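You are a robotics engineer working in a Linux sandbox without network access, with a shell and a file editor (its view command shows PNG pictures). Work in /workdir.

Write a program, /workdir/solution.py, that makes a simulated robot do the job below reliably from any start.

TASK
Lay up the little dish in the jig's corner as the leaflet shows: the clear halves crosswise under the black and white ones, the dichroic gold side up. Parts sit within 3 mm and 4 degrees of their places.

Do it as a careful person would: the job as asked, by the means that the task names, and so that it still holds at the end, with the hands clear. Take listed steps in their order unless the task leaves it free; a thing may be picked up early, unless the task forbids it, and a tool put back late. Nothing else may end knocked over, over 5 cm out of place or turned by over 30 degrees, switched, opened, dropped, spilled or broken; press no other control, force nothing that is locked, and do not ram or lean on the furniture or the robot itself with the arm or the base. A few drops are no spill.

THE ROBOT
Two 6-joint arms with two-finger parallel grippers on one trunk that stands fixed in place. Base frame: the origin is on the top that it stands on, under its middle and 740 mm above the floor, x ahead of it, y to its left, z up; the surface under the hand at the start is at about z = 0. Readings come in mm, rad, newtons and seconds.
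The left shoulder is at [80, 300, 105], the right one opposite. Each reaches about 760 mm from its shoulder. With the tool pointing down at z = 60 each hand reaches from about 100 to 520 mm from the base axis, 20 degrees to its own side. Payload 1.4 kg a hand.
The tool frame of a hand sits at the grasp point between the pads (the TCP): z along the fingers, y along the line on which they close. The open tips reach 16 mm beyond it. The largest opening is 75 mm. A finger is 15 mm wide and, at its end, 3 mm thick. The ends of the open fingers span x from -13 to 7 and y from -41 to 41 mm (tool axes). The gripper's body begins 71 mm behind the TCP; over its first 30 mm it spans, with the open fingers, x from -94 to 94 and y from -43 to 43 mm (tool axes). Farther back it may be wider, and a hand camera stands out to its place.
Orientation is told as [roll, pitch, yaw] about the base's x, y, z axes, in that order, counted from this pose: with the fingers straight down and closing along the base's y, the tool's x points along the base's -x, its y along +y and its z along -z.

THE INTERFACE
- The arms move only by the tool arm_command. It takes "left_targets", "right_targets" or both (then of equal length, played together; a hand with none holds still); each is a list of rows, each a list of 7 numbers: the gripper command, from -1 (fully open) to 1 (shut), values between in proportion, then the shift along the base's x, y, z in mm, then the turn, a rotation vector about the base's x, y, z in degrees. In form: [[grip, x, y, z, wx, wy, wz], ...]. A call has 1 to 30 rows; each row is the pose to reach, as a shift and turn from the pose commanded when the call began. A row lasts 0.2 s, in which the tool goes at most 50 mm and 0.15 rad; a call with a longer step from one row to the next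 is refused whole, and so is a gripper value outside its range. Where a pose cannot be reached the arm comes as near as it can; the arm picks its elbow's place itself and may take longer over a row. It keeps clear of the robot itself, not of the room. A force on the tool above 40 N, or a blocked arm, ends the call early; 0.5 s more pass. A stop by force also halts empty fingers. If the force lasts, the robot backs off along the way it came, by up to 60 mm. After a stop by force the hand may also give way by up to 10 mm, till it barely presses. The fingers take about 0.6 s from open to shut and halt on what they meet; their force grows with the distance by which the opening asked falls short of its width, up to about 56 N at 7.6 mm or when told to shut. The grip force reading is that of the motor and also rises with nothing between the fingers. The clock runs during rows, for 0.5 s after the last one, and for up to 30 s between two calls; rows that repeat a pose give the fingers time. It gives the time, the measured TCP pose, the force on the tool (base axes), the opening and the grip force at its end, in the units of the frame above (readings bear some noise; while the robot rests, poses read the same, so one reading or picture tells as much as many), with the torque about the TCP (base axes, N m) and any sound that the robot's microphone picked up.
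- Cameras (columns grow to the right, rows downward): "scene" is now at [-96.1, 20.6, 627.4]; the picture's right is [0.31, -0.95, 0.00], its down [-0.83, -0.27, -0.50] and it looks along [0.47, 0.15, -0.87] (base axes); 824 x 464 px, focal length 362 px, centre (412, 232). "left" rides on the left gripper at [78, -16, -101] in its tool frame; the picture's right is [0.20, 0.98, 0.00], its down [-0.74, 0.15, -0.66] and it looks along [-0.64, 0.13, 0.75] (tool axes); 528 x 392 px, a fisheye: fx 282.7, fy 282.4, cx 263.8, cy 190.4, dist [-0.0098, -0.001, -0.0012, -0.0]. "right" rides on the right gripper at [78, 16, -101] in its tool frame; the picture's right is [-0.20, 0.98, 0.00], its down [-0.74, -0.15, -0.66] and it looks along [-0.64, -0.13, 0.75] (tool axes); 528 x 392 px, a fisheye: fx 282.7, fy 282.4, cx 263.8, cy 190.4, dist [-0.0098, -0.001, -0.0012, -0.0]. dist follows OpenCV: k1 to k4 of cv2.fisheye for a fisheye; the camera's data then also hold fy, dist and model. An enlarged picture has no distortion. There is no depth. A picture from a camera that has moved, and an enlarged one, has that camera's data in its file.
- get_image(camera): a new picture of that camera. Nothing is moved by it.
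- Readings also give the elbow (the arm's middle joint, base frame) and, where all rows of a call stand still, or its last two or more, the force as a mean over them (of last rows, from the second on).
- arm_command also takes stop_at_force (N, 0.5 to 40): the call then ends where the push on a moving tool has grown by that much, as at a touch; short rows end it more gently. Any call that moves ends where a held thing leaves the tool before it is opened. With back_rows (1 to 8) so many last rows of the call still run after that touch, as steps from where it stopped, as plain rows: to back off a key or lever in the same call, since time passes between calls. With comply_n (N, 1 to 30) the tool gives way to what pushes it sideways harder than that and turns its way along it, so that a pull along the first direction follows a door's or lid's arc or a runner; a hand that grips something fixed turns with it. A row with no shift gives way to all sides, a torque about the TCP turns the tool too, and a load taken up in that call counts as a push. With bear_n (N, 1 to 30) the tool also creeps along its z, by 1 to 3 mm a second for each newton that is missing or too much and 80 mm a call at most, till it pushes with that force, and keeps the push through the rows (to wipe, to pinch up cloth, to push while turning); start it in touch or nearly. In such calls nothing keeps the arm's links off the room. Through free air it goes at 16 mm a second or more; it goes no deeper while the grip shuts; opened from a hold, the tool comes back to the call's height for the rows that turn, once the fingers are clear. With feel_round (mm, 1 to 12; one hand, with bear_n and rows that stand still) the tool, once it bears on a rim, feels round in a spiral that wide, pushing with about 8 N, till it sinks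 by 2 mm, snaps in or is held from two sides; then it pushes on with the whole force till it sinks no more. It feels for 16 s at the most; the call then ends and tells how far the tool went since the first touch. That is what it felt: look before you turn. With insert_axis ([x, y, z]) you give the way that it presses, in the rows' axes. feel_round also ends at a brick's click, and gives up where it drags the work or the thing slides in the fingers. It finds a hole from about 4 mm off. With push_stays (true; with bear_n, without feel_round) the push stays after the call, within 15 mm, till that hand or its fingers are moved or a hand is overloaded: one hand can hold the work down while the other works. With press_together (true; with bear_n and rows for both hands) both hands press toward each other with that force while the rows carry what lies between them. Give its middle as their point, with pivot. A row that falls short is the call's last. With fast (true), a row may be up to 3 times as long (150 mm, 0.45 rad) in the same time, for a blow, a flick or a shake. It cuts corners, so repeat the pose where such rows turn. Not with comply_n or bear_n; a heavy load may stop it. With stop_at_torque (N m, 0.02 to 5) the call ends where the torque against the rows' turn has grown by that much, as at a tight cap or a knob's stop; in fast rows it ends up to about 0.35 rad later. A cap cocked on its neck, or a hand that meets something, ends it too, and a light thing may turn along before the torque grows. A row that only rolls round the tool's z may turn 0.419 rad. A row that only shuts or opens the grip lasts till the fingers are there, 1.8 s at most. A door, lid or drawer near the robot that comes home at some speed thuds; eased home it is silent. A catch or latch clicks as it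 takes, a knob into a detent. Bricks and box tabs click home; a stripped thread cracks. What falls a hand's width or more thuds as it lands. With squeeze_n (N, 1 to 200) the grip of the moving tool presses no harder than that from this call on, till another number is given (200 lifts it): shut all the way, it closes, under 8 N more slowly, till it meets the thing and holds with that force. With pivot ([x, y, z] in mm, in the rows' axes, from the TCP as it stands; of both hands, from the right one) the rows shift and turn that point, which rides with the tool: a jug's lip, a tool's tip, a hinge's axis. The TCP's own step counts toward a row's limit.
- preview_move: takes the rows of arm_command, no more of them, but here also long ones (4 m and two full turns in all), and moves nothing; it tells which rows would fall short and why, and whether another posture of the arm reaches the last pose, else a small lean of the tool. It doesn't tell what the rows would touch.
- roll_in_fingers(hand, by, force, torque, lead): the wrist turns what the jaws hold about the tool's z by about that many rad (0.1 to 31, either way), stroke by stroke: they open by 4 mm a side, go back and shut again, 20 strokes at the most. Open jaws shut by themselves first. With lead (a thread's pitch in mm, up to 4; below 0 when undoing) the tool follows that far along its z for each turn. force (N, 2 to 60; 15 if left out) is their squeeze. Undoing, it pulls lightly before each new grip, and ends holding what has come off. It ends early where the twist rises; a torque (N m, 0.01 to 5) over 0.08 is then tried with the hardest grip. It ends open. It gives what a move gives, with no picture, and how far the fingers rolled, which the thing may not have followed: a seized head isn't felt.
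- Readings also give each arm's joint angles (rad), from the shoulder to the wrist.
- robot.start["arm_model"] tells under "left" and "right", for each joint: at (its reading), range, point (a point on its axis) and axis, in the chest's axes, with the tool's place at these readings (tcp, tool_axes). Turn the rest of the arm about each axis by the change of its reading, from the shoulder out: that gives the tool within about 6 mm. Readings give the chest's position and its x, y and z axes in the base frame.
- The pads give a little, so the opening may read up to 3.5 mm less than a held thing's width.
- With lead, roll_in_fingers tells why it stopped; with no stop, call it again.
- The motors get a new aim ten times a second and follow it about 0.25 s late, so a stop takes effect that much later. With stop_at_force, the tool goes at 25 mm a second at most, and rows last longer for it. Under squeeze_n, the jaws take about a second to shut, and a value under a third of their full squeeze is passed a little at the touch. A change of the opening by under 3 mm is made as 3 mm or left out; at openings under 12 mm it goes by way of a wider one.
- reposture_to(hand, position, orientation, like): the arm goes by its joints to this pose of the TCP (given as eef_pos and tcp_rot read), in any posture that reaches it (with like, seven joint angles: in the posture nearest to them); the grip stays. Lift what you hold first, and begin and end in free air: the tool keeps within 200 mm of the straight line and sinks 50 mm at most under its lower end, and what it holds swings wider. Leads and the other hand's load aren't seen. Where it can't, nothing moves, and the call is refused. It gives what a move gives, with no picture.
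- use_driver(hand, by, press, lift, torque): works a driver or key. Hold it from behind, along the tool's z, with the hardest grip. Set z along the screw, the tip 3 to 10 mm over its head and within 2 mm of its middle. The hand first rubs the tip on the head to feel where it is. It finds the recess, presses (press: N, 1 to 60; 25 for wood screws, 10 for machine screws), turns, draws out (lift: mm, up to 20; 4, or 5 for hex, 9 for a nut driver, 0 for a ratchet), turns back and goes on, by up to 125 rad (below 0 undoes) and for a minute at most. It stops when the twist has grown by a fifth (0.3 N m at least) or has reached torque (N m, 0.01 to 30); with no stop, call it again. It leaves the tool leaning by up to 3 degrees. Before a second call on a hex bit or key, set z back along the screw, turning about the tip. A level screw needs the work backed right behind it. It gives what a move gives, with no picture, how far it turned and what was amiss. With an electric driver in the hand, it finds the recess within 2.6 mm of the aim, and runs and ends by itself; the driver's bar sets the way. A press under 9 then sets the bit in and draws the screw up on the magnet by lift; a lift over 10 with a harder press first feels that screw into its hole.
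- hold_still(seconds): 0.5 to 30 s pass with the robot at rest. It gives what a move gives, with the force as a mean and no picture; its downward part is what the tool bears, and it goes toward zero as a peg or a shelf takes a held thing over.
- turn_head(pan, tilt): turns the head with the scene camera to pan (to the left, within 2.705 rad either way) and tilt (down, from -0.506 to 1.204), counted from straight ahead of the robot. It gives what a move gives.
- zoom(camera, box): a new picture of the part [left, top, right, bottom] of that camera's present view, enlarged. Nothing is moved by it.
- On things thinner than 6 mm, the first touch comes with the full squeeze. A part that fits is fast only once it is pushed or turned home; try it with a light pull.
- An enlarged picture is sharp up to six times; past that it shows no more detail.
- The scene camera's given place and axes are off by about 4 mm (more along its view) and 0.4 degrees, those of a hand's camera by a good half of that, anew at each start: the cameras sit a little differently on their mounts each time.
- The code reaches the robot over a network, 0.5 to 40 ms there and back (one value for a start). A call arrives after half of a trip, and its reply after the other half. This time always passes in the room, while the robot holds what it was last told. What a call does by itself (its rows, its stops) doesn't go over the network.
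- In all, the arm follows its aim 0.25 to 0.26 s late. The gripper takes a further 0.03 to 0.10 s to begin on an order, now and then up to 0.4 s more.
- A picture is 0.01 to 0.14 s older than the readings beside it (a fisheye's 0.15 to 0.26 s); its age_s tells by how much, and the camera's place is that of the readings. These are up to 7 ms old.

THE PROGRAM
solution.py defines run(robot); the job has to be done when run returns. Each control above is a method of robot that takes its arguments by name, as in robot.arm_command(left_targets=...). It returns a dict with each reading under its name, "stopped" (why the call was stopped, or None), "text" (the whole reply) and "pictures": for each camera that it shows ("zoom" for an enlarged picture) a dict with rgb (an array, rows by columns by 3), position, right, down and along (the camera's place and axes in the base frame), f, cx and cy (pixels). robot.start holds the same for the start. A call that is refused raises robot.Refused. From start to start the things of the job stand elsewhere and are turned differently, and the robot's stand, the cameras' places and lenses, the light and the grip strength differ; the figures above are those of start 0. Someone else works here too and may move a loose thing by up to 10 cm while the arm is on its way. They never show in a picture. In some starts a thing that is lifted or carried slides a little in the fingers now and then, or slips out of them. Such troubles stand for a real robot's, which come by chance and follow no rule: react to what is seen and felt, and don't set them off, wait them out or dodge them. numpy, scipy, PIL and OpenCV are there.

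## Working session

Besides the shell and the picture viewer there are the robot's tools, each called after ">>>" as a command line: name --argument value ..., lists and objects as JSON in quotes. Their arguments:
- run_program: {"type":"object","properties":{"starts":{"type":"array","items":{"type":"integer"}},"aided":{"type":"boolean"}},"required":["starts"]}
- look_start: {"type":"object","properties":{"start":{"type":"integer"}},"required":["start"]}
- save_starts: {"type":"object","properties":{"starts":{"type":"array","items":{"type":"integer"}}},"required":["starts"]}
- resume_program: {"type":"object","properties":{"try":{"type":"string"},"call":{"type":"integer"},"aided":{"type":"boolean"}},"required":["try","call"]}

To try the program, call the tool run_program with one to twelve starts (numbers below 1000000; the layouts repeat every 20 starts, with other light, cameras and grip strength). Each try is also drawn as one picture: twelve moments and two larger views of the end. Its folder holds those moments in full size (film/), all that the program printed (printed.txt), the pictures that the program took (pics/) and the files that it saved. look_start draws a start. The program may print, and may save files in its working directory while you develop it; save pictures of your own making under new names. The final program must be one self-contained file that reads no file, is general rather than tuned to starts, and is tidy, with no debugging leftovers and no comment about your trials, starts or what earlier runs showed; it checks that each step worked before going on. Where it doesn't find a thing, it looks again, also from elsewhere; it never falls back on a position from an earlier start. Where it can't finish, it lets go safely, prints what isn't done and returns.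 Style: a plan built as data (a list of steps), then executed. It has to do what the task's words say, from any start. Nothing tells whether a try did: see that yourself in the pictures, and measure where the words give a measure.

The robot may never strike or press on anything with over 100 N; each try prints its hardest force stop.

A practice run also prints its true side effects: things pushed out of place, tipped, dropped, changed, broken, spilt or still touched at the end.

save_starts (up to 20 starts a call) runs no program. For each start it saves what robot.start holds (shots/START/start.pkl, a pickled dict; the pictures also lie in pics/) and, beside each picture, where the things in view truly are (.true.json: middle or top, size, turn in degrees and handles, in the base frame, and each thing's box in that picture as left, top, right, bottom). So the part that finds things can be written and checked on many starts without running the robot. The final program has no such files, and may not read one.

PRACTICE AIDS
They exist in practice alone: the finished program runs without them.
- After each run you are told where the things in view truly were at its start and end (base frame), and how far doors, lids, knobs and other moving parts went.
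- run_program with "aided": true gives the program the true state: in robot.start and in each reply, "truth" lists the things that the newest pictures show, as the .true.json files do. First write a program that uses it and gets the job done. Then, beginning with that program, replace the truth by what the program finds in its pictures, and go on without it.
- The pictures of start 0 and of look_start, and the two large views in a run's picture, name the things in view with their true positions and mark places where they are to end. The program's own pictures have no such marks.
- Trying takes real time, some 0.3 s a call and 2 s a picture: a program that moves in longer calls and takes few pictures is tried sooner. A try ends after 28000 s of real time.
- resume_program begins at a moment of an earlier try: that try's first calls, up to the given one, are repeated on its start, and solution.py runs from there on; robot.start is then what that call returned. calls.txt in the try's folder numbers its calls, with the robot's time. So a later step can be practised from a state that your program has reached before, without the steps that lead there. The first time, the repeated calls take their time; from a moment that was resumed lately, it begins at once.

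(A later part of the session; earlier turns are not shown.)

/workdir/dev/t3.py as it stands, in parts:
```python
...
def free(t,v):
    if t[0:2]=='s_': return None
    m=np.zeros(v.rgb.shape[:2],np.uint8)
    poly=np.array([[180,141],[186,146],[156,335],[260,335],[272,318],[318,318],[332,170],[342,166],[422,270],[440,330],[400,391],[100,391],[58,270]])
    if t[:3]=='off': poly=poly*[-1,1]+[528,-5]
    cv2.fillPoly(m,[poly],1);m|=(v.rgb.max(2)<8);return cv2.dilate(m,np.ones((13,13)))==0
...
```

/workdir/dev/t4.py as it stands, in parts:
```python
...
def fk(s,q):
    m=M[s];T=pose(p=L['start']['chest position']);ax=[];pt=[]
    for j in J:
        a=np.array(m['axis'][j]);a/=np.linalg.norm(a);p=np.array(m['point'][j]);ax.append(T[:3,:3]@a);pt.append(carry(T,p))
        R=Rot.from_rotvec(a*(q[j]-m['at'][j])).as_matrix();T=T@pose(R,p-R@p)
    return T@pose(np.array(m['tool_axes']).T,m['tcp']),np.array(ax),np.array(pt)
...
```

```bash
cd /workdir; stat -c '%y %n' runs/006_start*/pics/000_scene.png runs/006_start*/pics/002* runs/006_start*/log.pkl | cut -c12-19,36-; mkdir -p src; cat > src/10_geometry.py <<'E'
# ---------------------------------------------------------------- geometry (mm; 4 x 4 poses)

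def pose(rotation=np.eye(3), position=(0, 0, 0)):
    T = np.eye(4)
    T[:3, :3], T[:3, 3] = rotation, position
    return T


def turn(vector):
    """Rotation matrix of a rotation vector (rad)."""
    return cv2.Rodrigues(np.asarray(vector, float))[0]


def turn_vector(rotation):
    return Rotation.from_matrix(rotation).as_rotvec()


def flat(x, y, yaw=0.0, z=0.0):
    """A level pose; yaw in degrees."""
    return pose(turn([0, 0, np.radians(yaw)]), (x, y, z))


def yaw_of(T):
    return np.degrees(np.arctan2(T[1, 0], T[0, 0]))


def wrap(angle, period=360.0):
    return (angle + period / 2) % period - period / 2


def inverse(T):
    return pose(T[:3, :3].T, -T[:3, :3].T @ T[:3, 3])


def carry(T, points):
    return np.asarray(points, float) @ T[:3, :3].T + T[:3, 3]


def nudge(v):
    """The pose of a small shift (v[:3], mm) and turn (v[3:], degrees)."""
    return pose(turn(np.radians(v[3:])), v[:3])


def gap(goal, T):
    """Shift (mm) and turn (degrees) from T to goal, in the axes that both are given in."""
    return np.r_[goal[:3, 3] - T[:3, 3], np.degrees(turn_vector(goal[:3, :3] @ T[:3, :3].T))]


def moved(T, step):
    """T shifted and turned about its own origin; the reverse of gap."""
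    return pose(turn(np.radians(step[3:])) @ T[:3, :3], T[:3, 3] + step[:3])


def raised(T, height):
    return pose(T[:3, :3], T[:3, 3] + [0, 0, height])


def norm(v):
    return np.linalg.norm(v, axis=-1)


def box_corners(xs, ys, zs):
    return np.array([(x, y, z) for x in xs for y in ys for z in zs], float)


def robust_fit(residuals, spread, scale, start=None, rounds=5):
    """Gauss-Newton with Cauchy weights; spread holds each unknown's prior deviation from zero.

    Returns the unknowns, the residuals and the unknowns' covariance."""
    spread = np.asarray(spread, float)
    x = np.zeros(len(spread)) if start is None else np.array(start, float)
    for _ in range(rounds):
        r = residuals(x)
        J = np.column_stack([(residuals(x + 0.01 * e) - r) / 0.01 for e in np.eye(len(x))])
        w = 0.1 / (scale ** 2 + r ** 2)
        covariance = np.linalg.inv(J.T @ (J * w[:, None]) + np.diag(spread ** -2))
        x = x - covariance @ (J.T @ (w * r) + x / spread ** 2)
    return x, residuals(x), covariance


# ---------------------------------------------------------------- pictures

def blueness(rgb):
    return (rgb[..., 2] - (rgb[..., 0] + rgb[..., 1]) / 2) / (rgb.sum(-1) + 30)


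def ramp(value, low, high):
    return np.clip((value - low) / (high - low), 0, 1)


def blur(image, sigma):
    return cv2.GaussianBlur(image, (0, 0), sigma)


class View:
    """A picture with its lens, its camera's pose and a mask of what isn't hidden."""

    def __init__(self, picture):
        self.rgb = picture["rgb"].astype(np.float32)
        self.focal = np.array([picture["f"], picture.get("fy", picture["f"])])
        self.centre = np.array([picture["cx"], picture["cy"]])
        self.fisheye = picture["dist"] if picture.get("model") == "fisheye" else None
        u, _, vt = np.linalg.svd(np.column_stack([picture[k] for k in ("right", "down", "along")]))
        self.pose = pose(u @ vt, picture["position"])
        self.free = np.ones(self.rgb.shape[:2], np.uint8)
        if self.fisheye is not None:
            v, u = np.indices(self.free.shape)
            self.free[np.hypot(u - self.centre[0], v - self.centre[1]) > 0.98 * self.focal[0]] = 0

    def _stretch(self, angle):
        return 1 + sum(k * angle ** (2 * i + 2) for i, k in enumerate(self.fisheye))

    def pixels(self, points, camera=None):
        p = carry(inverse(self.pose if camera is None else camera), points)
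        if self.fisheye is None:
            xy = p[..., :2] / np.maximum(p[..., 2:], 1e-3)
        else:
            r = np.hypot(p[..., 0], p[..., 1]) + 1e-9
            angle = np.minimum(np.arctan2(r, p[..., 2]), 1.5)
            xy = p[..., :2] * (angle * self._stretch(angle) / r)[..., None]
        return xy * self.focal + self.centre

    def rays(self, pixels, camera=None):
        xy = (np.asarray(pixels, float) - self.centre) / self.focal
        r = norm(xy) + 1e-9
        angle = np.arctan(r) if self.fisheye is None else r
        if self.fisheye is not None:
            for _ in range(3):
                angle = r / self._stretch(np.minimum(angle, 1.5))
        d = np.concatenate([xy * (np.sin(angle) / r)[..., None], np.cos(angle)[..., None]], -1)
        return d @ (self.pose if camera is None else camera)[:3, :3].T

    def hide(self, corners, margin):
        """Masks the picture of a convex body, with a margin in pixels."""
        i, j = np.triu_indices(len(corners), 1)
        points = np.vstack([corners[i] + t * (corners[j] - corners[i]) for t in (0, 0.25, 0.5, 0.75, 1)])
        hull = cv2.convexHull(np.clip(self.pixels(points), -5000, 5000).round().astype(np.int32))
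        cv2.fillConvexPoly(self.free, hull, 0)
        cv2.polylines(self.free, [hull], True, 0, 2 * margin + 1)

    def shows(self, pixels, border=3):
        h, w = self.free.shape
        inside = (pixels >= border).all(-1) & (pixels < [w - 1 - border, h - 1 - border]).all(-1)
        u, v = np.clip(pixels[..., 0], 0, w - 1), np.clip(pixels[..., 1], 0, h - 1)
        return inside & (self.free[v.round().astype(int), u.round().astype(int)] > 0)

    def top_view(self, frame, half, grain):
        """The x-y plane of frame, to half (x, y) about its origin: colours and mask, [row y, column x]."""
        x, y = np.meshgrid(*(np.arange(-int(h / grain), int(h / grain) + 1) * grain for h in half))
        px = self.pixels(carry(frame, np.stack([x, y, 0 * x], -1)))
        per_cell = grain * self.focal[0] / norm(frame[:3, 3] - self.pose[:3, 3])
        source = blur(self.rgb, 0.4 * per_cell) if per_cell > 1.3 else self.rgb
        maps = np.clip(px, -10, 10000).astype(np.float32)
        return cv2.remap(source, maps[..., 0], maps[..., 1], cv2.INTER_LINEAR), self.shows(px, 1)


def profiles(image, pixels, normals, offsets):
    """The image's values along each normal, averaged a little across it."""
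    across = normals[:, ::-1] * [1, -1]
    total = 0
    for side in (-1.5, 0, 1.5):
        q = (pixels + side * across)[:, None] + offsets[None, :, None] * normals[:, None]
        q = q.astype(np.float32)
        total = total + cv2.remap(image, q[..., 0], q[..., 1], cv2.INTER_LINEAR, borderMode=cv2.BORDER_REPLICATE)
    return total / 3


def find_edges(image, pixels, normals, reach, least):
    """Near each pixel, the steepest rise along its normal, and whether it rises by least."""
    offsets = np.arange(-reach - 1, reach + 1.01, 0.5)
    values = profiles(image, pixels, normals, offsets)
    rise, offsets = values[:, 4:] - values[:, :-4], offsets[2:-2]
    k = np.clip((rise * np.exp(-0.5 * (offsets / reach) ** 2)).argmax(1), 1, len(offsets) - 2)
    a, b, c = (rise[np.arange(len(k)), k + d] for d in (-1, 0, 1))
    offset = offsets[k] + 0.5 * np.clip(0.5 * (a - c) / np.minimum(a - 2 * b + c, -1e-6), -1, 1)
    return pixels + offset[:, None] * normals, (b > least) & (b >= a) & (b >= c)


def edge_normals(view, points, tangents, camera=None):
    """Pixels of points on edges, with unit normals to the right of the tangents as seen from above."""
    px = view.pixels(points, camera)
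    t = view.pixels(points + 0.5 * tangents, camera) - px
    return px, (t / (norm(t)[:, None] + 1e-9))[:, ::-1] * [-1, 1]


E
cat > src/20_fixtures.py <<'E'
# ---------------------------------------------------------------- the jig and the rests

# Red less blue of each stuff, roughly: it tells which way an edge between two of them rises.
TABLE, WOOD, PAPER, METAL, MAT = -70, 75, 45, 0, 1
PAPER_TOP, FENCE_TOP, MAT_TOP, RIB_TOP = 12.0, 17.5, 12.0, 19.0
REST_BOXES = [((-135, -62, 0), (135, 62, MAT_TOP - 0.2), WOOD), ((-130, -57, MAT_TOP - 0.2), (130, 57, MAT_TOP), MAT)]
# The jig's origin is the fence's inner corner; x runs along one fence, -y along the other.
JIG_BOXES = [((-24.5, -142.8, 0), (142.8, 24.5, PAPER_TOP - 0.2), WOOD),
             ((0, -140, PAPER_TOP - 0.2), (140, 0, PAPER_TOP), PAPER),
             ((-21.8, 0, PAPER_TOP - 0.2), (120.6, 21.8, FENCE_TOP), METAL),
             ((-21.8, -120.6, PAPER_TOP - 0.2), (0, 0, FENCE_TOP), METAL)]


class Fixture:
    """The jig or a rest: boxes whose edges are matched to a picture."""

    def __init__(self, name, boxes, where):
        self.name, self.pose = name, where
        self.low, self.high, self.stuff = (np.array(v, float) for v in zip(*boxes))
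        self.middle = (self.low[0] + self.high[0]) / 2
        points, tangents = [], []
        for low, high in zip(self.low, self.high):
            ring = np.array([low[:2], (high[0], low[1]), high[:2], (low[0], high[1])])
            for z in (high[2], low[2])[:1 if high[2] - low[2] < 1 else 2]:
                for a, b in zip(ring, np.roll(ring, -1, 0)):
                    n = max(2, int(norm(b - a) / 3))
                    points += [(*(a + (b - a) * (k + 0.5) / n), z) for k in range(n)]
                    tangents += [(*((b - a) / norm(b - a)), 0)] * n
        self.points, self.tangents = np.array(points), np.array(tangents)

    def distance(self, point):
        """How far a point is outside the outline, seen from above; negative inside."""
        p = carry(inverse(self.pose), point)[..., :2]
        return np.maximum(self.low[0, :2] - p, p - self.high[0, :2]).max(-1)

    def _cast(self, origin, rays):
        rays = np.where(np.abs(rays) < 1e-9, 1e-9, rays)[:, None]
        a, b = (self.low - origin) / rays, (self.high - origin) / rays
        enter, leave = np.minimum(a, b).max(-1), np.maximum(a, b).min(-1)
        depth = np.where((enter <= leave) & (enter > 0), enter, np.inf)
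        return np.where(np.isfinite(depth.min(1)), self.stuff[depth.argmin(1)], TABLE), depth.min(1)

    def _edges(self, view, camera, outline_only):
        """The edge points that a camera at this pose (in the fixture's frame) should see."""
        px, normals = edge_normals(view, self.points, self.tangents, camera)
        keep = view.shows(px, 4)
        points, px, normals = self.points[keep], px[keep], normals[keep]
        eye = camera[:3, 3]
        far_a, a, b, far_b = (self._cast(eye, view.rays(px + k * normals, camera))[0] for k in (-2.5, -0.2, 0.2, 2.5))
        reach, step = norm(points - eye), b - a
        keep = (self._cast(eye, (points - eye) / reach[:, None])[1] > reach - 0.3) & (np.abs(step) > 25)
        keep &= np.maximum(np.abs(far_a - a), np.abs(far_b - b)) <= 0.3 * np.abs(step)
        if outline_only:
            keep &= (a == TABLE) | (b == TABLE)
        return points[keep], px[keep], normals[keep] * np.sign(step[keep])[:, None], np.abs(step[keep])

    def match(self, view, camera_at, spread, reaches):
        """Fits the unknowns of camera_at(unknowns), the camera's pose in the fixture's frame.

        Returns them, their covariance and how many of the expected edge points agree (count, share)."""
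        warmth = blur(view.rgb[..., 0] - view.rgb[..., 2], 0.7)
        off_table = -300 * ramp(blueness(blur(view.rgb, 1)), 0.04, 0.12).astype(np.float32)
        x = np.zeros(len(spread))
        for reach in reaches:
            coarse = reach > 5
            points, px, normals, step = self._edges(view, camera_at(x), coarse)
            if len(points) < 12:
                return x, np.diag(np.square(spread)), 0, 0.0
            found, ok = find_edges(off_table if coarse else warmth, px, normals, reach, step * (0.45 if coarse else 0.1))
            points, found, normals = points[ok], found[ok], normals[ok]
            x, misses, covariance = robust_fit(
                lambda v: ((view.pixels(points, camera_at(v)) - found) * normals).sum(1), spread, reach / 8, x)
        count = int((np.abs(misses) < 0.8).sum())
        return x, covariance, count, count / len(px)


E
cat > src/30_kinematics.py <<'E'
# ---------------------------------------------------------------- an arm's joints

TIP = pose(position=(1, 0, 16))  # the middle between the fingertips, in the tool frame
TOOL_DOWN = np.diag([-1.0, 1.0, -1.0])
JOINTS = [0, 1, 3, 4, 5, 6]  # the readings that belong to real joints


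def tip_reading(reply, side):
    rotation = Rotation.from_euler("xyz", reply[side + "_tcp_rot"]).as_matrix() @ TOOL_DOWN
    return pose(rotation, reply[side + "_eef_pos"]) @ TIP


class Linkage:
    """Forward and inverse kinematics of the fingertips, from the arm's model."""

    def __init__(self, start, side):
        model = start["arm_model"][side]
        chest = pose(np.array(start["chest axes"]).T, start["chest position"])
        self.home, self.limits = np.array(model["at"])[JOINTS], np.array(model["range"])[JOINTS]
        self.points = carry(chest, np.array(model["point"])[JOINTS])
        axes = np.array(model["axis"])[JOINTS] @ chest[:3, :3].T
        self.axes = axes / norm(axes)[:, None]
        self.tip = tip_reading(start, side)
        self.base = self.points[0] * [1, 1, 0]
        self.span = norm(self.points[2] - self.points[1]) + norm(self.points[3] - self.points[2])

    def forward(self, q):
        """The tips' pose, the Jacobian (mm and degrees a radian) and the joints' places."""
        T, axes, points = np.eye(4), [], []
        for axis, point, angle in zip(self.axes, self.points, q - self.home):
            axes.append(T[:3, :3] @ axis)
            points.append(carry(T, point))
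            R = turn(axis * angle)
            T = T @ pose(R, point - R @ point)
        T, axes, points = T @ self.tip, np.array(axes), np.array(points)
        return T, np.hstack([np.cross(axes, T[:3, 3] - points), np.degrees(axes)]).T, points

    def solve(self, goal, seed=None):
        """Joint angles for a pose of the tips (limits aside), or None."""
        if seed is None:
            seed = self.home.copy()
            out = goal[:3, 3] - self.base
            bearing = np.arctan2(out[1], out[0])
            roll = np.radians(wrap(yaw_of(goal) + 180 - np.degrees(bearing)))
            seed[[0, 5]] = bearing * np.sign(self.axes[0, 2]), roll * np.sign(self.axes[5, 2])
        q, weights = np.array(seed, float), np.array([1, 1, 1, 4, 4, 4])
        for _ in range(25):
            T, J, _ = self.forward(q)
            miss, J = gap(goal, T) * weights, J * weights[:, None]
            if norm(miss) < 0.02:
                return q
            step = np.linalg.solve(J.T @ J + 20 * np.eye(6), J.T @ miss)
            q = q + step * min(1, 0.4 / np.abs(step).max())
        return None

    def room(self, goal):
        """How far (rad) the posture for a pose stays from the joints' limits and from a straight arm."""
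        q = self.solve(goal)
        if q is None:
            return -1.0
        points = self.forward(q)[2]
        bend = 2 * np.arccos(min(1.0, norm(points[3] - points[1]) / self.span))
        return min((q - self.limits[:, 0]).min(), (self.limits[:, 1] - q).min(), (bend - 0.3) / 2)


E
cat > src/00_head.py <<'E'
"""Lays up the little glass dish in the jig's corner.

The head camera finds the jig and the two rests. The arms' readings are only rough, so near the work each
hand matches the jig's or a rest's edges in its own camera and steers its fingertips by that.
"""
from dataclasses import dataclass
from itertools import product

import cv2
import numpy as np
from scipy.spatial.transform import Rotation


E
cat > dev/core.py <<'E'
import glob,pickle,json,sys,time
for f in sorted(glob.glob('/workdir/src/[0-8]*.py')): exec(compile(open(f).read(),f,'exec'))
np.set_printoptions(suppress=True,precision=2,linewidth=170)
def show(ims,cols,name='a',k=1):
    ims=[cv2.resize(np.clip(i,0,255).astype(np.uint8),None,fx=k,fy=k,interpolation=cv2.INTER_CUBIC) for i in ims]
    ims=[np.dstack([i]*3) if i.ndim==2 else i for i in ims]
    h=max(i.shape[0] for i in ims);w=max(i.shape[1] for i in ims)
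    ims=[np.pad(i,((0,h-i.shape[0]+2),(0,w-i.shape[1]+2),(0,0))) for i in ims]
    while len(ims)%cols: ims.append(ims[0]*0)
    cv2.imwrite(f'/workdir/dev/{name}.png',np.vstack([np.hstack(ims[i:i+cols]) for i in range(0,len(ims),cols)])[...,::-1])
E
cat > dev/t8.py <<'E'
exec(open('dev/core.py').read())
def finger(op,sg): return np.vstack([box_corners(xs,(sg*op/2,sg*(op/2+t)),(z,)) for z,xs,t in ((16,(-4.3,6.6),2.8),(-2,(-20.2,7.4),5.4))])
def upper(op,sg): return np.vstack([box_corners(xs,(sg*op/2,sg*(op/2+t)),(z,)) for z,xs,t in ((-2,(-20.2,7.4),5.4),(-55,(-40,12),24))])
def fingers(v,mount,op,x=np.zeros(3)):
    img=blur(v.rgb[...,2],.6);k=v.focal[0]/283
    for r in (16,10,5,3,2):
        P,N=[],[]
        for sg in (-1,1):
            V=finger(op,sg);px=v.pixels(V+x,mount);h=cv2.convexHull(px.astype(np.float32),returnPoints=False).ravel()
            for i,j in zip(h,np.roll(h,-1)):
                if i>=4 and j>=4: continue
                d=px[j]-px[i];n=np.array([d[1],-d[0]])/norm(d);n*=np.sign(n@(px[i]-px.mean(0)))
                for t in (np.linspace(.35,.65,5) if i<4 and j<4 else np.linspace(.15,.85,12)): P.append(V[i]+t*(V[j]-V[i]));N.append(n)
        P,N=np.array(P),np.array(N);q,ok=find_edges(img,v.pixels(P+x,mount),N,r*k,10)
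        x,m,c=robust_fit(lambda y:((v.pixels(P[ok]+y,mount)-q[ok])*N[ok]).sum(1),[4,4,4],r/8,x)
    return x,(abs(m)<.6).mean()
out={}
for st,J in ((15,flat(389,48.6,-90)),(2,flat(385,55,-90))):
  L=dict(pickle.load(open(f'runs/006_start{st}/log.pkl','rb')));jig=Fixture('jig',JIG_BOXES,J)
  for side in ('left','right'):
    V=lambda t:View(L[t]['pics'][side]);lk=Linkage(L['start'],side)
    mount=TIP@inverse(tip_reading(L['start'],side))@V('start').pose
    for t in ['start']+[f'{side}g{g}' for g in (-1,-.5,0,.5)]+[side+'t0']:
        op=L[t][side+'_opening'];x,sh=fingers(V(t),mount,op);print(st,t,op,x,sh)
        if t.endswith('g-1'): off=x
    mount=inverse(TIP)@pose(p if 0 else np.eye(3),-off)@mount
    bias=np.zeros(6);rec=[]
    for t in [t for t in L if t.startswith(side)and 'side' not in t]:
        r=L[t];v=V(t);T=tip_reading(r,side);qr=lk.solve(T);G=lk.forward(qr+bias)[0];op=r[side+'_opening']
        v.pose=G@mount
        for sg in (-1,1):
            v.hide(carry(G@inverse(TIP),finger(op,sg)),4);v.hide(carry(G@inverse(TIP),upper(op,sg)),4)
        v.hide(carry(G@inverse(TIP),box_corners((-40,35),(-65,65),(-55,-80))),4)
        first=not rec
        x,c,n,sh=jig.match(v,lambda y:inverse(J)@G@nudge(y)@mount,[15]*3+[4]*3 if first else [4]*3+[1.5]*3,(40,30,20,12,6,4,3,3) if first else (14,8,4,3,3))
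        G=G@nudge(x);qt=lk.solve(G,qr);bias=qt-qr
        qc=lk.solve(pose(r['cmd'][1],r['cmd'][0])@TIP,qr);rec.append((t,qc,qr,qt,G,T,np.sqrt(np.diag(c)),n,sh))
        if t[len(side)]=='t': print(t,'cmd %.1f read %.1f true'%(r['cmd'][0][2]-16,T[2,3]),G[:3,3],'tips z',carry(G,[[0,-op/2,0],[0,op/2,0]])[:,2],'F',r[side+'_contact_force'][2],n) if G[2,3]<16 else None
    print(np.mean([r[6] for r in rec],0),min(r[7] for r in rec),min(r[8] for r in rec))
    out[st,side]=rec
    if st==15 and side=='left': show([v.rgb*(.5+.5*v.free[...,None])*1.3,View(L['leftside']['pics']['zoom']).rgb*1.5],2)
pickle.dump(out,open('dev/ident.pkl','wb'))
E
time python3 dev/t8.py
```

```text
00:00:00 runs/006_start15/pics/000_scene.png
00:00:00 runs/006_start2/pics/000_scene.png
21:02:46 runs/006_start15/log.pkl
21:02:59 runs/006_start2/log.pkl
15 start 75.0 [ 0.02 -1.19 -6.01] 1.0
15 leftg-1 75.0 [ 0.04 -1.2  -6.08] 1.0
15 leftg-0.5 56.0 [ 0.09 -1.23 -6.05] 1.0
15 leftg0 38.0 [ 0.24 -1.3  -6.43] 1.0
15 leftg0.5 19.0 [ 0.45 -1.34 -6.75] 1.0
15 leftt0 19.0 [ 0.64 -1.38 -7.07] 1.0
leftt9 cmd 16.7 read 19.2 true [319.54  -6.29  15.91] tips z [16.09 15.73] F 0.1 140
leftt10 cmd 15.2 read 17.8 true [319.84  -6.71  14.73] tips z [14.89 14.57] F 0.8 140
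leftt11 cmd 13.7 read 17.1 true [319.75  -6.45  13.74] tips z [13.92 13.55] F 1.3 144
leftt12 cmd 12.2 read 17.1 true [319.68  -6.45  13.63] tips z [13.8  13.47] F 2.7 148
leftt13 cmd 10.7 read 16.9 true [319.67  -6.43  13.64] tips z [13.81 13.47] F 3.3 143
leftt14 cmd 9.2 read 16.8 true [319.64  -6.46  13.61] tips z [13.77 13.45] F 4.6 143
[0.22 0.94 0.64 0.81 0.36 0.12] 127 0.5120967741935484
15 start 75.0 [-0.46 -0.5  -0.83] 1.0
15 rightg-1 74.8 [-0.42 -0.49 -0.72] 1.0
15 rightg-0.5 56.0 [-0.37 -0.49 -0.74] 0.9482758620689655
15 rightg0 38.0 [-0.12 -0.38 -1.17] 1.0
15 rightg0.5 19.0 [ 0.17 -0.32 -1.6 ] 1.0
15 rightt0 18.6 [ 0.2  -0.31 -1.66] 1.0
[0.32 0.92 0.87 0.87 0.46 0.12] 147 0.6169354838709677
2 start 74.9 [-1.4  -1.9  -2.56] 1.0
2 leftg-1 74.5 [-1.45 -1.93 -2.55] 1.0
2 leftg-0.5 56.2 [-1.62 -1.89 -2.33] 1.0
2 leftg0 37.8 [-0.99 -2.01 -3.32] 1.0
2 leftg0.5 19.1 [-1.21 -1.98 -3.02] 1.0
2 leftt0 18.7 [-0.42 -2.11 -4.23] 1.0
leftt8 cmd 17.5 read 18.8 true [310.75 -11.28  14.11] tips z [13.76 14.46] F 0.3 118
leftt9 cmd 16.0 read 17.9 true [310.96 -11.23  13.34] tips z [13.04 13.65] F 1.2 114
leftt10 cmd 14.5 read 15.9 true [311.09 -11.01  11.75] tips z [11.5  12.01] F 0.5 109
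leftt11 cmd 13.0 read 15.8 true [311.14 -11.    11.82] tips z [11.58 12.07] F 1.8 108
leftt12 cmd 11.5 read 15.7 true [311.33 -11.03  12.  ] tips z [11.79 12.22] F 2.1 111
leftt13 cmd 10.0 read 15.6 true [311.41 -11.01  12.08] tips z [11.88 12.28] F 2.9 114
leftt14 cmd 8.5 read 15.5 true [311.43 -10.97  12.08] tips z [11.88 12.29] F 3.5 119
leftt15 cmd 7.0 read 15.5 true [311.56 -11.01  12.21] tips z [12.03 12.39] F 5.0 114
[0.36 1.24 1.02 1.13 0.33 0.16] 108 0.37919463087248323
2 start 74.9 [-1.44 -0.58  0.2 ] 1.0
2 rightg-1 74.9 [-1.47 -0.59  0.31] 1.0
2 rightg-0.5 56.2 [-1.68 -0.57  0.62] 1.0
2 rightg0 37.8 [-0.95 -0.44 -0.61] 0.9655172413793104
2 rightg0.5 19.1 [-1.2  -0.46 -0.06] 1.0
2 rightt0 19.1 [-0.73 -0.37 -0.83] 0.9827586206896551
rightt14 cmd 11.4 read 14.7 true [308.4   -5.39  14.63] tips z [14.92 14.35] F 1.6 119
rightt15 cmd 9.9 read 14.4 true [308.44  -5.67  14.33] tips z [14.61 14.06] F 2.0 122
rightt16 cmd 8.4 read 14.3 true [308.38  -5.7   14.28] tips z [14.58 13.98] F 2.6 126
rightt17 cmd 6.9 read 14.3 true [308.63  -5.71  14.66] tips z [14.91 14.41] F 3.6 124
[0.32 0.78 0.84 0.75 0.33 0.15] 119 0.519163763066202stat: cannot statx 'runs/006_start*/pics/002*': No such file or directory

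real	0m11.989s
user	0m11.272s
sys	0m0.803s
```

View /workdir/dev/a.png

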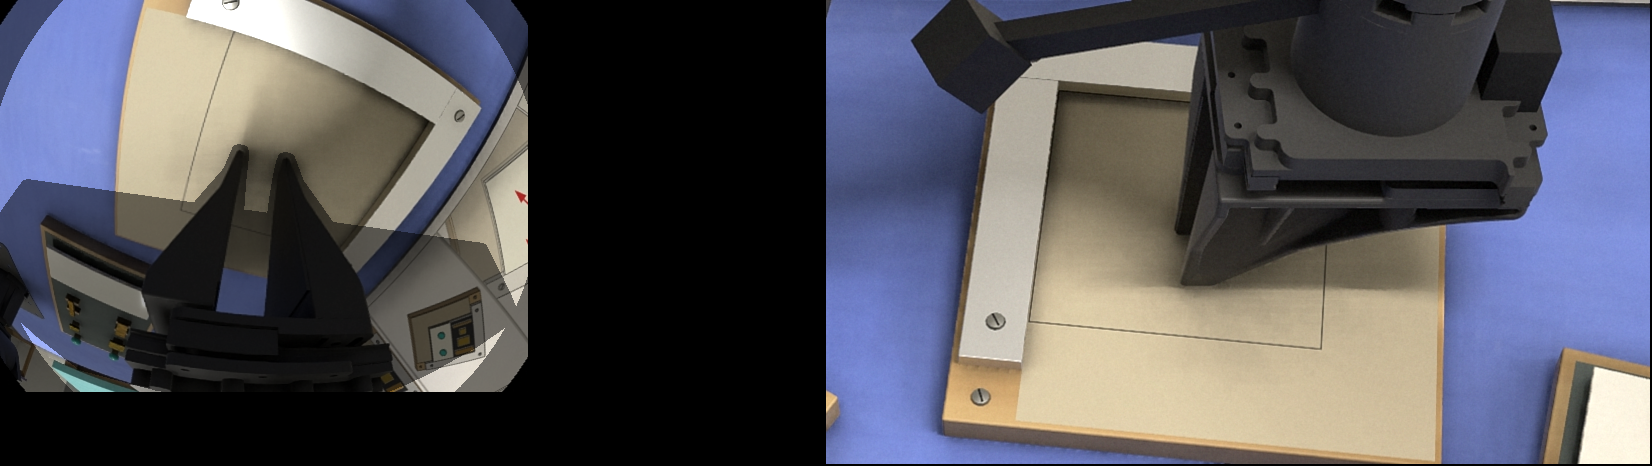

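```bash
cd /workdir; python3 - <<'E'
s=open('src/10_geometry.py').read()
a=s.index('def find_edges');b=s.index('def edge_normals')
s=s[:a]+'''def find_edges(image, pixels, normals, reach, least, lines=False):
    """Near each pixel, the steepest rise along its normal (or the darkest line), and whether it is over least."""
    offsets = np.arange(-reach - 1.5, reach + 1.51, 0.5)
    v, offsets = profiles(image, pixels, normals, offsets), offsets[3:-3]
    strength = (v[:, 6:] + v[:, :-6]) / 2 - v[:, 3:-3] if lines else v[:, 5:-1] - v[:, 1:-5]
    k = np.clip((strength * np.exp(-0.5 * (offsets / reach) ** 2)).argmax(1), 1, len(offsets) - 2)
    rows = np.arange(len(k))
    a, b, c = (strength[rows, k + d] for d in (-1, 0, 1))
    offset = offsets[k] + 0.5 * np.clip(0.5 * (a - c) / np.minimum(a - 2 * b + c, -1e-6), -1, 1)
    ok = (b > least) & (b >= a) & (b >= c)
    if lines:
        ok &= np.abs(v[rows, k + 6] - v[rows, k]) < 1.5 * b
    return pixels + offset[:, None] * normals, ok


'''+s[b:]
open('src/10_geometry.py','w').write(s)
s=open('src/20_fixtures.py').read()
s=s.replace('''

class Fixture:''','''JIG_LINES = [((100.8, 0), (100.8, -100.8)), ((0, -100.8), (100.8, -100.8))]
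JIG_SCREWS = [(-10.8, 10.8, 18.2), (105.5, 10.8, 18.2), (-10.8, -105.5, 18.2), (132.6, 12.6, 12.6), (-12.6, -132.6, 12.6)]
SCREW_RADIUS = 3.2


def along(a, b, z, spacing=3.0):
    """Points on a level line, each followed by the line's direction."""
    a, b = np.array(a, float), np.array(b, float)
    n = max(2, int(norm(b - a) / spacing))
    return [(*(a + (b - a) * (k + 0.5) / n), z, *((b - a) / norm(b - a)), 0) for k in range(n)]


def around(centre, radius, n):
    """Points on a level circle, each followed by the circle's direction."""
    angles = np.arange(n) * 2 * np.pi / n
    return [(*(centre + radius * np.array([c, s, 0])), -s, c, 0) for c, s in zip(np.cos(angles), np.sin(angles))]


def round_rectangle(low, high, z, spacing=3.0):
    ring = [low[:2], (high[0], low[1]), high[:2], (low[0], high[1]), low[:2]]
    return [p for a, b in zip(ring, ring[1:]) for p in along(a, b, z, spacing)]


JIG_MARKS = ([p for a, b in JIG_LINES for p in along(a, b, PAPER_TOP)]
             + [p for screw in JIG_SCREWS for p in around(screw, SCREW_RADIUS, 12)])


class Fixture:''')
a=s.index('    def __init__(self, name');b=s.index('    def distance')
s=s[:a]+'''    def __init__(self, name, boxes, where, marks=()):
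        self.name, self.pose = name, where
        self.low, self.high, self.stuff = (np.array(v, float) for v in zip(*boxes))
        self.middle = (self.low[0] + self.high[0]) / 2
        self.edges = np.array([p for low, high in zip(self.low, self.high)
                               for z in (high[2], low[2])[:1 if high[2] - low[2] < 1 else 2]
                               for p in round_rectangle(low, high, z)])
        self.marks = np.reshape(marks, (-1, 6))

'''+s[b:]
s=s.replace("edge_normals(view, self.points, self.tangents, camera)","edge_normals(view, self.edges, camera)").replace("self.points[keep], px[keep], normals[keep]\n","self.edges[keep, :3], px[keep], normals[keep]\n")
s=s.replace('''            points, found, normals = points[ok], found[ok], normals[ok]
''','''            points, found, normals, expected = points[ok], found[ok], normals[ok], len(px)
            if len(self.marks) and not coarse:
                px, across = edge_normals(view, self.marks, camera_at(x))
                dark, ok = find_edges(lightness, px, across, reach, 3, lines=True)
                ok &= view.shows(px)
                points, found, normals = (np.vstack([a, b[ok]]) for a, b in
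                                          ((points, self.marks[:, :3]), (found, dark), (normals, across)))
                expected += ok.sum()
''').replace("count / len(px)","count / expected").replace("        off_table =","        lightness = blur(view.rgb.mean(2), 0.5)\n        off_table =")
open('src/20_fixtures.py','w').write(s)
s=open('src/10_geometry.py').read()
a=s.index('def edge_normals')
s=s[:a]+'''def edge_normals(view, edge, camera=None):
    """Pixels of an edge's points (rows of place and direction), with unit normals to their right."""
    px = view.pixels(edge[:, :3], camera)
    t = view.pixels(edge[:, :3] + 0.5 * edge[:, 3:], camera) - px
    return px, (t / (norm(t)[:, None] + 1e-9))[:, ::-1] * [-1, 1]


'''
open('src/10_geometry.py','w').write(s)
s=open('dev/t8.py').read()
s=s.replace("(-55,(-40,12),24)","(-55,(-70,9),24)").replace("box_corners((-40,35),(-65,65),(-55,-80))","box_corners((-94,12),(-65,65),(-66,-110))").replace("JIG_BOXES,J)","JIG_BOXES,J,JIG_MARKS)")
s=s.replace("print(st,t,op,x,sh)","").replace("if G[2,3]<16 else None","if r['cmd'][0][2]-16<T[2,3]-4 else None")
s=s.replace("    if st==15 and side=='left': show([v.rgb*(.5+.5*v.free[...,None])*1.3,View(L['leftside']['pics']['zoom']).rgb*1.5],2)\n","    IM.append(v.rgb*(.5+.5*v.free[...,None])*1.3)\n").replace("out={}","out={};IM=[];VS=[]")
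s=s.replace("        qc=lk","        if len(rec)%5==0 or t[len(side)]=='t' and G[2,3]<18: VS.append((v,inverse(J)@G@mount,mount,st,t))\n        qc=lk")
s+='''show(IM,2)
L=dict(pickle.load(open('runs/005_start15/log.pkl','rb')));Ts=pickle.load(open('dev/T5.pkl','rb'))
for t in [f'jig{k}' for k in range(9)]+['s_jig']:
    v=View(list(L[t]['pics'].values())[0]);v.pose=inverse(Ts[t])
    if t!='s_jig':
        G=v.pose@inverse([m for _,_,m,st,tt in VS if st==15 and tt[0]=='l'][0])
        for sg in (-1,1):
            v.hide(carry(G@inverse(TIP),finger(75,sg)),4);v.hide(carry(G@inverse(TIP),upper(75,sg)),4)
        v.hide(carry(G@inverse(TIP),box_corners((-94,12),(-65,65),(-66,-110))),4)
    VS.append((v,v.pose,None,15,t))
pickle.dump([(v.__dict__,*r) for v,*r in VS],open('dev/VS.pkl','wb'))
'''
open('dev/t8.py','w').write(s)
E
python3 dev/t8.py
```

```text
leftt12 cmd 12.2 read 17.1 true [320.14  -6.38  13.97] tips z [14.23 13.71] F 2.7 251
leftt13 cmd 10.7 read 16.9 true [320.13  -6.37  13.95] tips z [14.2  13.69] F 3.3 243
leftt14 cmd 9.2 read 16.8 true [320.13  -6.38  13.94] tips z [14.2  13.68] F 4.6 255
[0.15 0.21 0.19 0.2  0.16 0.09] 233 0.6303191489361702
rightt16 cmd 8.8 read 13.4 true [315.01 -28.69  13.29] tips z [13.4  13.17] F 1.9 225
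rightt17 cmd 7.3 read 13.3 true [314.97 -28.8   13.49] tips z [13.59 13.39] F 3.5 252
rightt18 cmd 5.8 read 13.2 true [314.93 -28.95  13.77] tips z [13.86 13.67] F 4.3 240
[0.14 0.21 0.23 0.21 0.18 0.1 ] 225 0.6320224719101124
leftt12 cmd 11.5 read 15.7 true [313.12 -11.11  13.84] tips z [13.98 13.69] F 2.1 189
leftt13 cmd 10.0 read 15.6 true [313.13 -11.13  13.84] tips z [13.99 13.7 ] F 2.9 192
leftt14 cmd 8.5 read 15.5 true [313.1  -11.07  13.76] tips z [13.89 13.64] F 3.5 187
leftt15 cmd 7.0 read 15.5 true [313.12 -11.09  13.79] tips z [13.91 13.66] F 5.0 198
[0.29 0.23 0.2  0.22 0.2  0.12] 179 0.507537688442211
rightt6 cmd 23.4 read 27.5 true [307.38  -6.49  27.19] tips z [27.49 26.89] F 1.0 261
rightt15 cmd 9.9 read 14.4 true [308.18  -5.58  14.23] tips z [14.53 13.93] F 2.0 249
rightt16 cmd 8.4 read 14.3 true [308.19  -5.55  14.19] tips z [14.51 13.87] F 2.6 244
rightt17 cmd 6.9 read 14.3 true [308.16  -5.56  14.27] tips z [14.59 13.95] F 3.6 240
[0.15 0.2  0.21 0.2  0.17 0.1 ] 240 0.6533665835411472
```

View /workdir/dev/a.png

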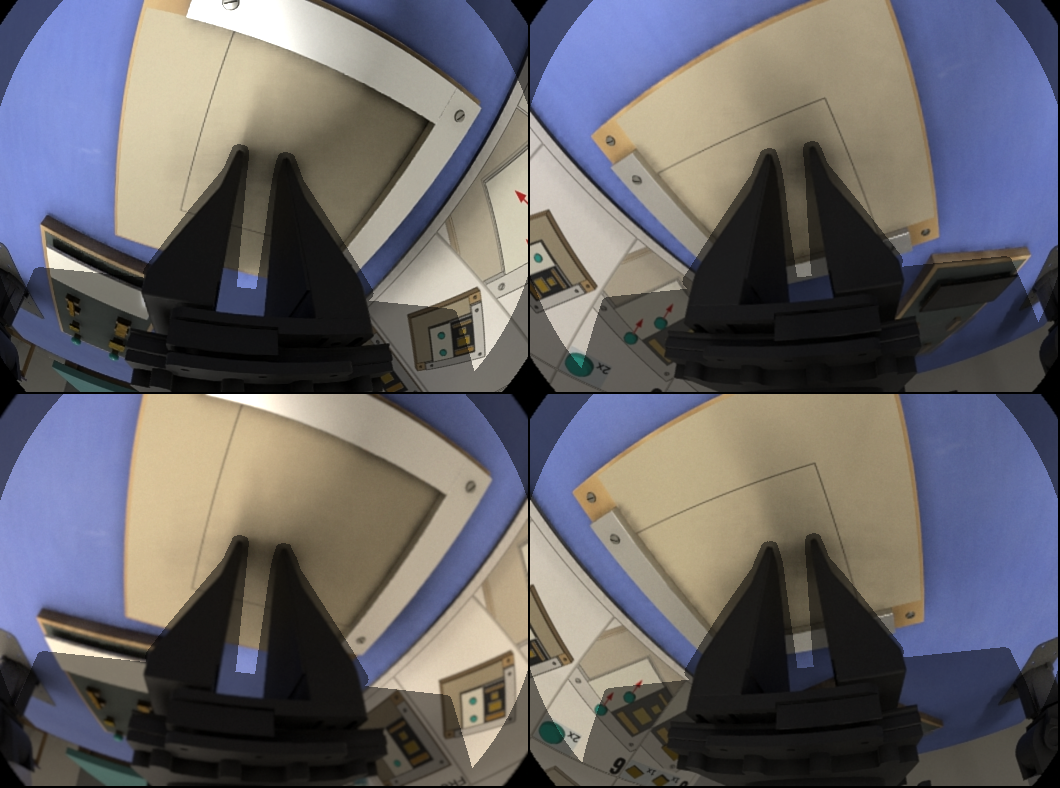

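```bash
cd /workdir; cat > dev/t9.py <<'E'
exec(open('dev/core.py').read())
names='b0 b1 zb fh fw fl fi pp ln s1 s2 s3 s4 hs hs2 sr'.split()
p0=np.array([24.5,142.8,0,17.5,21.8,120.6,0,140,100.8,10.8,105.5,132.6,12.6,18.2,12.6,3.2])
def mk(p):
    b0,b1,zb,fh,fw,fl,fi,pp,ln,s1,s2,s3,s4,hs,hs2,sr=p
    B=[((-b0,-b1,zb),(b1,b0,11.8),WOOD),((fi,-pp,11.8),(pp,-fi,12),PAPER),((-fw,-fi,11.8),(fl,fw,fh),METAL),((-fw,-fl,11.8),(fi,-fi,fh),METAL)]
    M=along((ln,0),(ln,-ln),12)+along((0,-ln),(ln,-ln),12)+[q for s in [(-s1,s1,hs),(s2,s1,hs),(-s1,-s2,hs),(s3,s4,hs2),(-s4,-s3,hs2)] for q in around(s,sr,12)]
    return Fixture('j',B,np.eye(4),M)
VS=[]
for d,c,m,st,t in pickle.load(open('dev/VS.pkl','rb')):
    v=View.__new__(View);v.__dict__=d;VS.append([v,c,t])
p=p0.copy()
for it in range(4):
    F=mk(p);allp=lambda F:np.vstack([F.edges[:,:3],F.marks[:,:3]]);A=allp(F)
    dA=np.stack([(allp(mk(p+1e-4*e))-A)/1e-4 for e in np.eye(len(p))],-1)
    H=np.zeros((len(p),)*2);g=np.zeros(len(p));rs=[]
    for rec in VS:
        v,c,t=rec
        x,*_=F.match(v,lambda y:c@nudge(y),[5]*3+[2]*3,(3,));c=rec[1]=c@nudge(x)
        P,px,n,step=F._edges(v,c,False);q,ok=find_edges(blur(v.rgb[...,0]-v.rgb[...,2],.7),px,n,3,step*.1);P,q,n=P[ok],q[ok],n[ok]
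        px,n2=edge_normals(v,F.marks,c);q2,ok=find_edges(blur(v.rgb.mean(2),.5),px,n2,3,3,True);ok&=v.shows(px)
        P,q,n=np.vstack([P,F.marks[ok,:3]]),np.vstack([q,q2[ok]]),np.vstack([n,n2[ok]])
        idx=[np.argmin(norm(A-a)) for a in P]
        f=lambda y,dp:((v.pixels(P+dA[idx]@dp,c@nudge(y))-q)*n).sum(1)
        z6,zp=np.zeros(6),np.zeros(len(p));r=f(z6,zp);w=1/(.3**2+r**2)*(1 if t[0] in 'lr' else 5)
        J1=np.column_stack([(f(.01*e,zp)-r)/.01 for e in np.eye(6)]);J2=np.column_stack([(f(z6,.01*e)-r)/.01 for e in np.eye(len(p))])
        K=np.linalg.solve(J1.T@(J1*w[:,None]),(J1*w[:,None]).T);J2p=J2-J1@(K@J2);rp=r-J1@(K@r)
        H+=J2p.T@(J2p*w[:,None]);g+=J2p.T@(w*rp);rs+=list(r)
    sig=np.ones(len(p));sig[names.index('pp')]=1e-4
    p=p-np.linalg.solve(H+np.diag(sig**-2),g+(p-p0)/sig**2);print(dict(zip(names,p.round(2).tolist())),np.median(np.abs(rs)))
import matplotlib
E
python3 dev/t9.py 2>&1 | grep -v -e Trace -e File -e matplotlib; cat > dev/t10.py <<'E'
exec(open('dev/core.py').read())
D=pickle.load(open('dev/ident.pkl','rb'));rows=[]
for k,rec in D.items():
    rec=rec[:46];qc,qr,qt=(np.degrees([r[i] for r in rec]) for i in (1,2,3))
    row=[]
    for j in range(6):
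        im=np.full((230,290,3),255,np.uint8);lo=qc[:,j].mean();sc=200/max(2.5,np.ptp(qc[:,j])*1.3)
        for a,col in ((qc[:,j]-lo,(0,0,0)),(qr[:,j]-lo,(255,0,0)),(qt[:,j]-lo-np.mean(qt[:,j]-qr[:,j]),(0,160,0))):
            cv2.polylines(im,[np.int32(np.c_[np.arange(46)*6+5,115-a*sc])],False,col,1,cv2.LINE_AA)
        cv2.putText(im,f'{k} j{j} {200/sc:.1f}deg',(3,12),0,.4,(0,0,255));rows.append(im)
    d=np.diff(qr,axis=0);lead=(qc-qr)[1:];b=(qt-qr)[1:]
    print(k)
    for nm,a in (('lead',lead),('bias',b)):
        up=[a[d[:,j]>.15,j] for j in range(6)];dn=[a[d[:,j]<-.15,j] for j in range(6)]
        print(' ',nm,'up',np.array([u.mean() for u in up]),'dn',np.array([u.mean() for u in dn]),'sd',np.array([np.hypot(u.std(),w.std())/1.41 for u,w in zip(up,dn)]))
show(rows,6)
E
python3 dev/t10.py
```

```text
{'b0': 24.43, 'b1': 142.71, 'zb': 0.84, 'fh': 17.41, 'fw': 21.67, 'fl': 120.62, 'fi': 0.1, 'pp': 140.0, 'ln': 100.89, 's1': 10.52, 's2': 105.56, 's3': 132.57, 's4': 12.56, 'hs': 18.09, 'hs2': 12.44, 'sr': 3.0} 0.11654606429074517
{'b0': 24.41, 'b1': 142.67, 'zb': 0.82, 'fh': 17.38, 'fw': 21.62, 'fl': 120.63, 'fi': 0.15, 'pp': 140.0, 'ln': 100.93, 's1': 10.44, 's2': 105.6, 's3': 132.6, 's4': 12.53, 'hs': 18.01, 'hs2': 12.34, 'sr': 2.94} 0.09507168428191769
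{'b0': 24.43, 'b1': 142.66, 'zb': 0.74, 'fh': 17.35, 'fw': 21.63, 'fl': 120.66, 'fi': 0.16, 'pp': 140.0, 'ln': 100.94, 's1': 10.44, 's2': 105.64, 's3': 132.63, 's4': 12.52, 'hs': 17.94, 'hs2': 12.29, 'sr': 2.91} 0.0930271555722903
{'b0': 24.45, 'b1': 142.65, 'zb': 0.7, 'fh': 17.34, 'fw': 21.64, 'fl': 120.67, 'fi': 0.17, 'pp': 140.0, 'ln': 100.95, 's1': 10.45, 's2': 105.65, 's3': 132.64, 's4': 12.53, 'hs': 17.89, 'hs2': 12.26, 'sr': 2.89} 0.09094724788638314
(15, 'left')
  lead up [ 0.13  0.61 -0.26  0.55  0.23  0.23] dn [-0.07 -0.21 -0.73  0.04 -0.11 -0.09] sd [0.08 0.33 0.43 0.31 0.14 0.14]
  bias up [-1.31  3.99 -5.25  5.83  0.53 -2.17] dn [-1.08  4.06 -5.29  5.87  0.6  -2.14] sd [0.05 0.24 0.49 0.26 0.07 0.07]
(15, 'right')
  lead up [0.16 0.33 0.18 0.1  0.2  0.12] dn [-0.1  -0.42 -0.19 -0.23 -0.12 -0.14] sd [0.08 0.14 0.28 0.2  0.14 0.11]
  bias up [-0.67 -0.06  0.15  1.02  0.53  1.93] dn [-0.37  0.09  0.23  1.13  0.71  2.01] sd [0.07 0.12 0.13 0.12 0.09 0.07]
(2, 'left')
  lead up [0.1  0.42 0.   0.21 0.2  0.18] dn [-0.18 -0.36 -0.27 -0.1  -0.23 -0.2 ] sd [0.14 0.31 0.51 0.34 0.16 0.16]
  bias up [-0.34 -0.42  1.37  0.32 -0.3  -3.46] dn [-0.11 -0.36  1.44  0.49 -0.23 -3.42] sd [0.06 0.16 0.27 0.21 0.08 0.11]
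(2, 'right')
  lead up [0.12 0.36 0.13 0.15 0.14 0.13] dn [-0.14 -0.38 -0.26 -0.16 -0.3  -0.18] sd [0.12 0.18 0.31 0.24 0.13 0.14]
  bias up [ 2.3  -1.06  1.43 -2.69  0.46  0.3 ] dn [ 2.52 -0.99  1.45 -2.64  0.56  0.33] sd [0.08 0.1  0.17 0.13 0.06 0.1 ]
```

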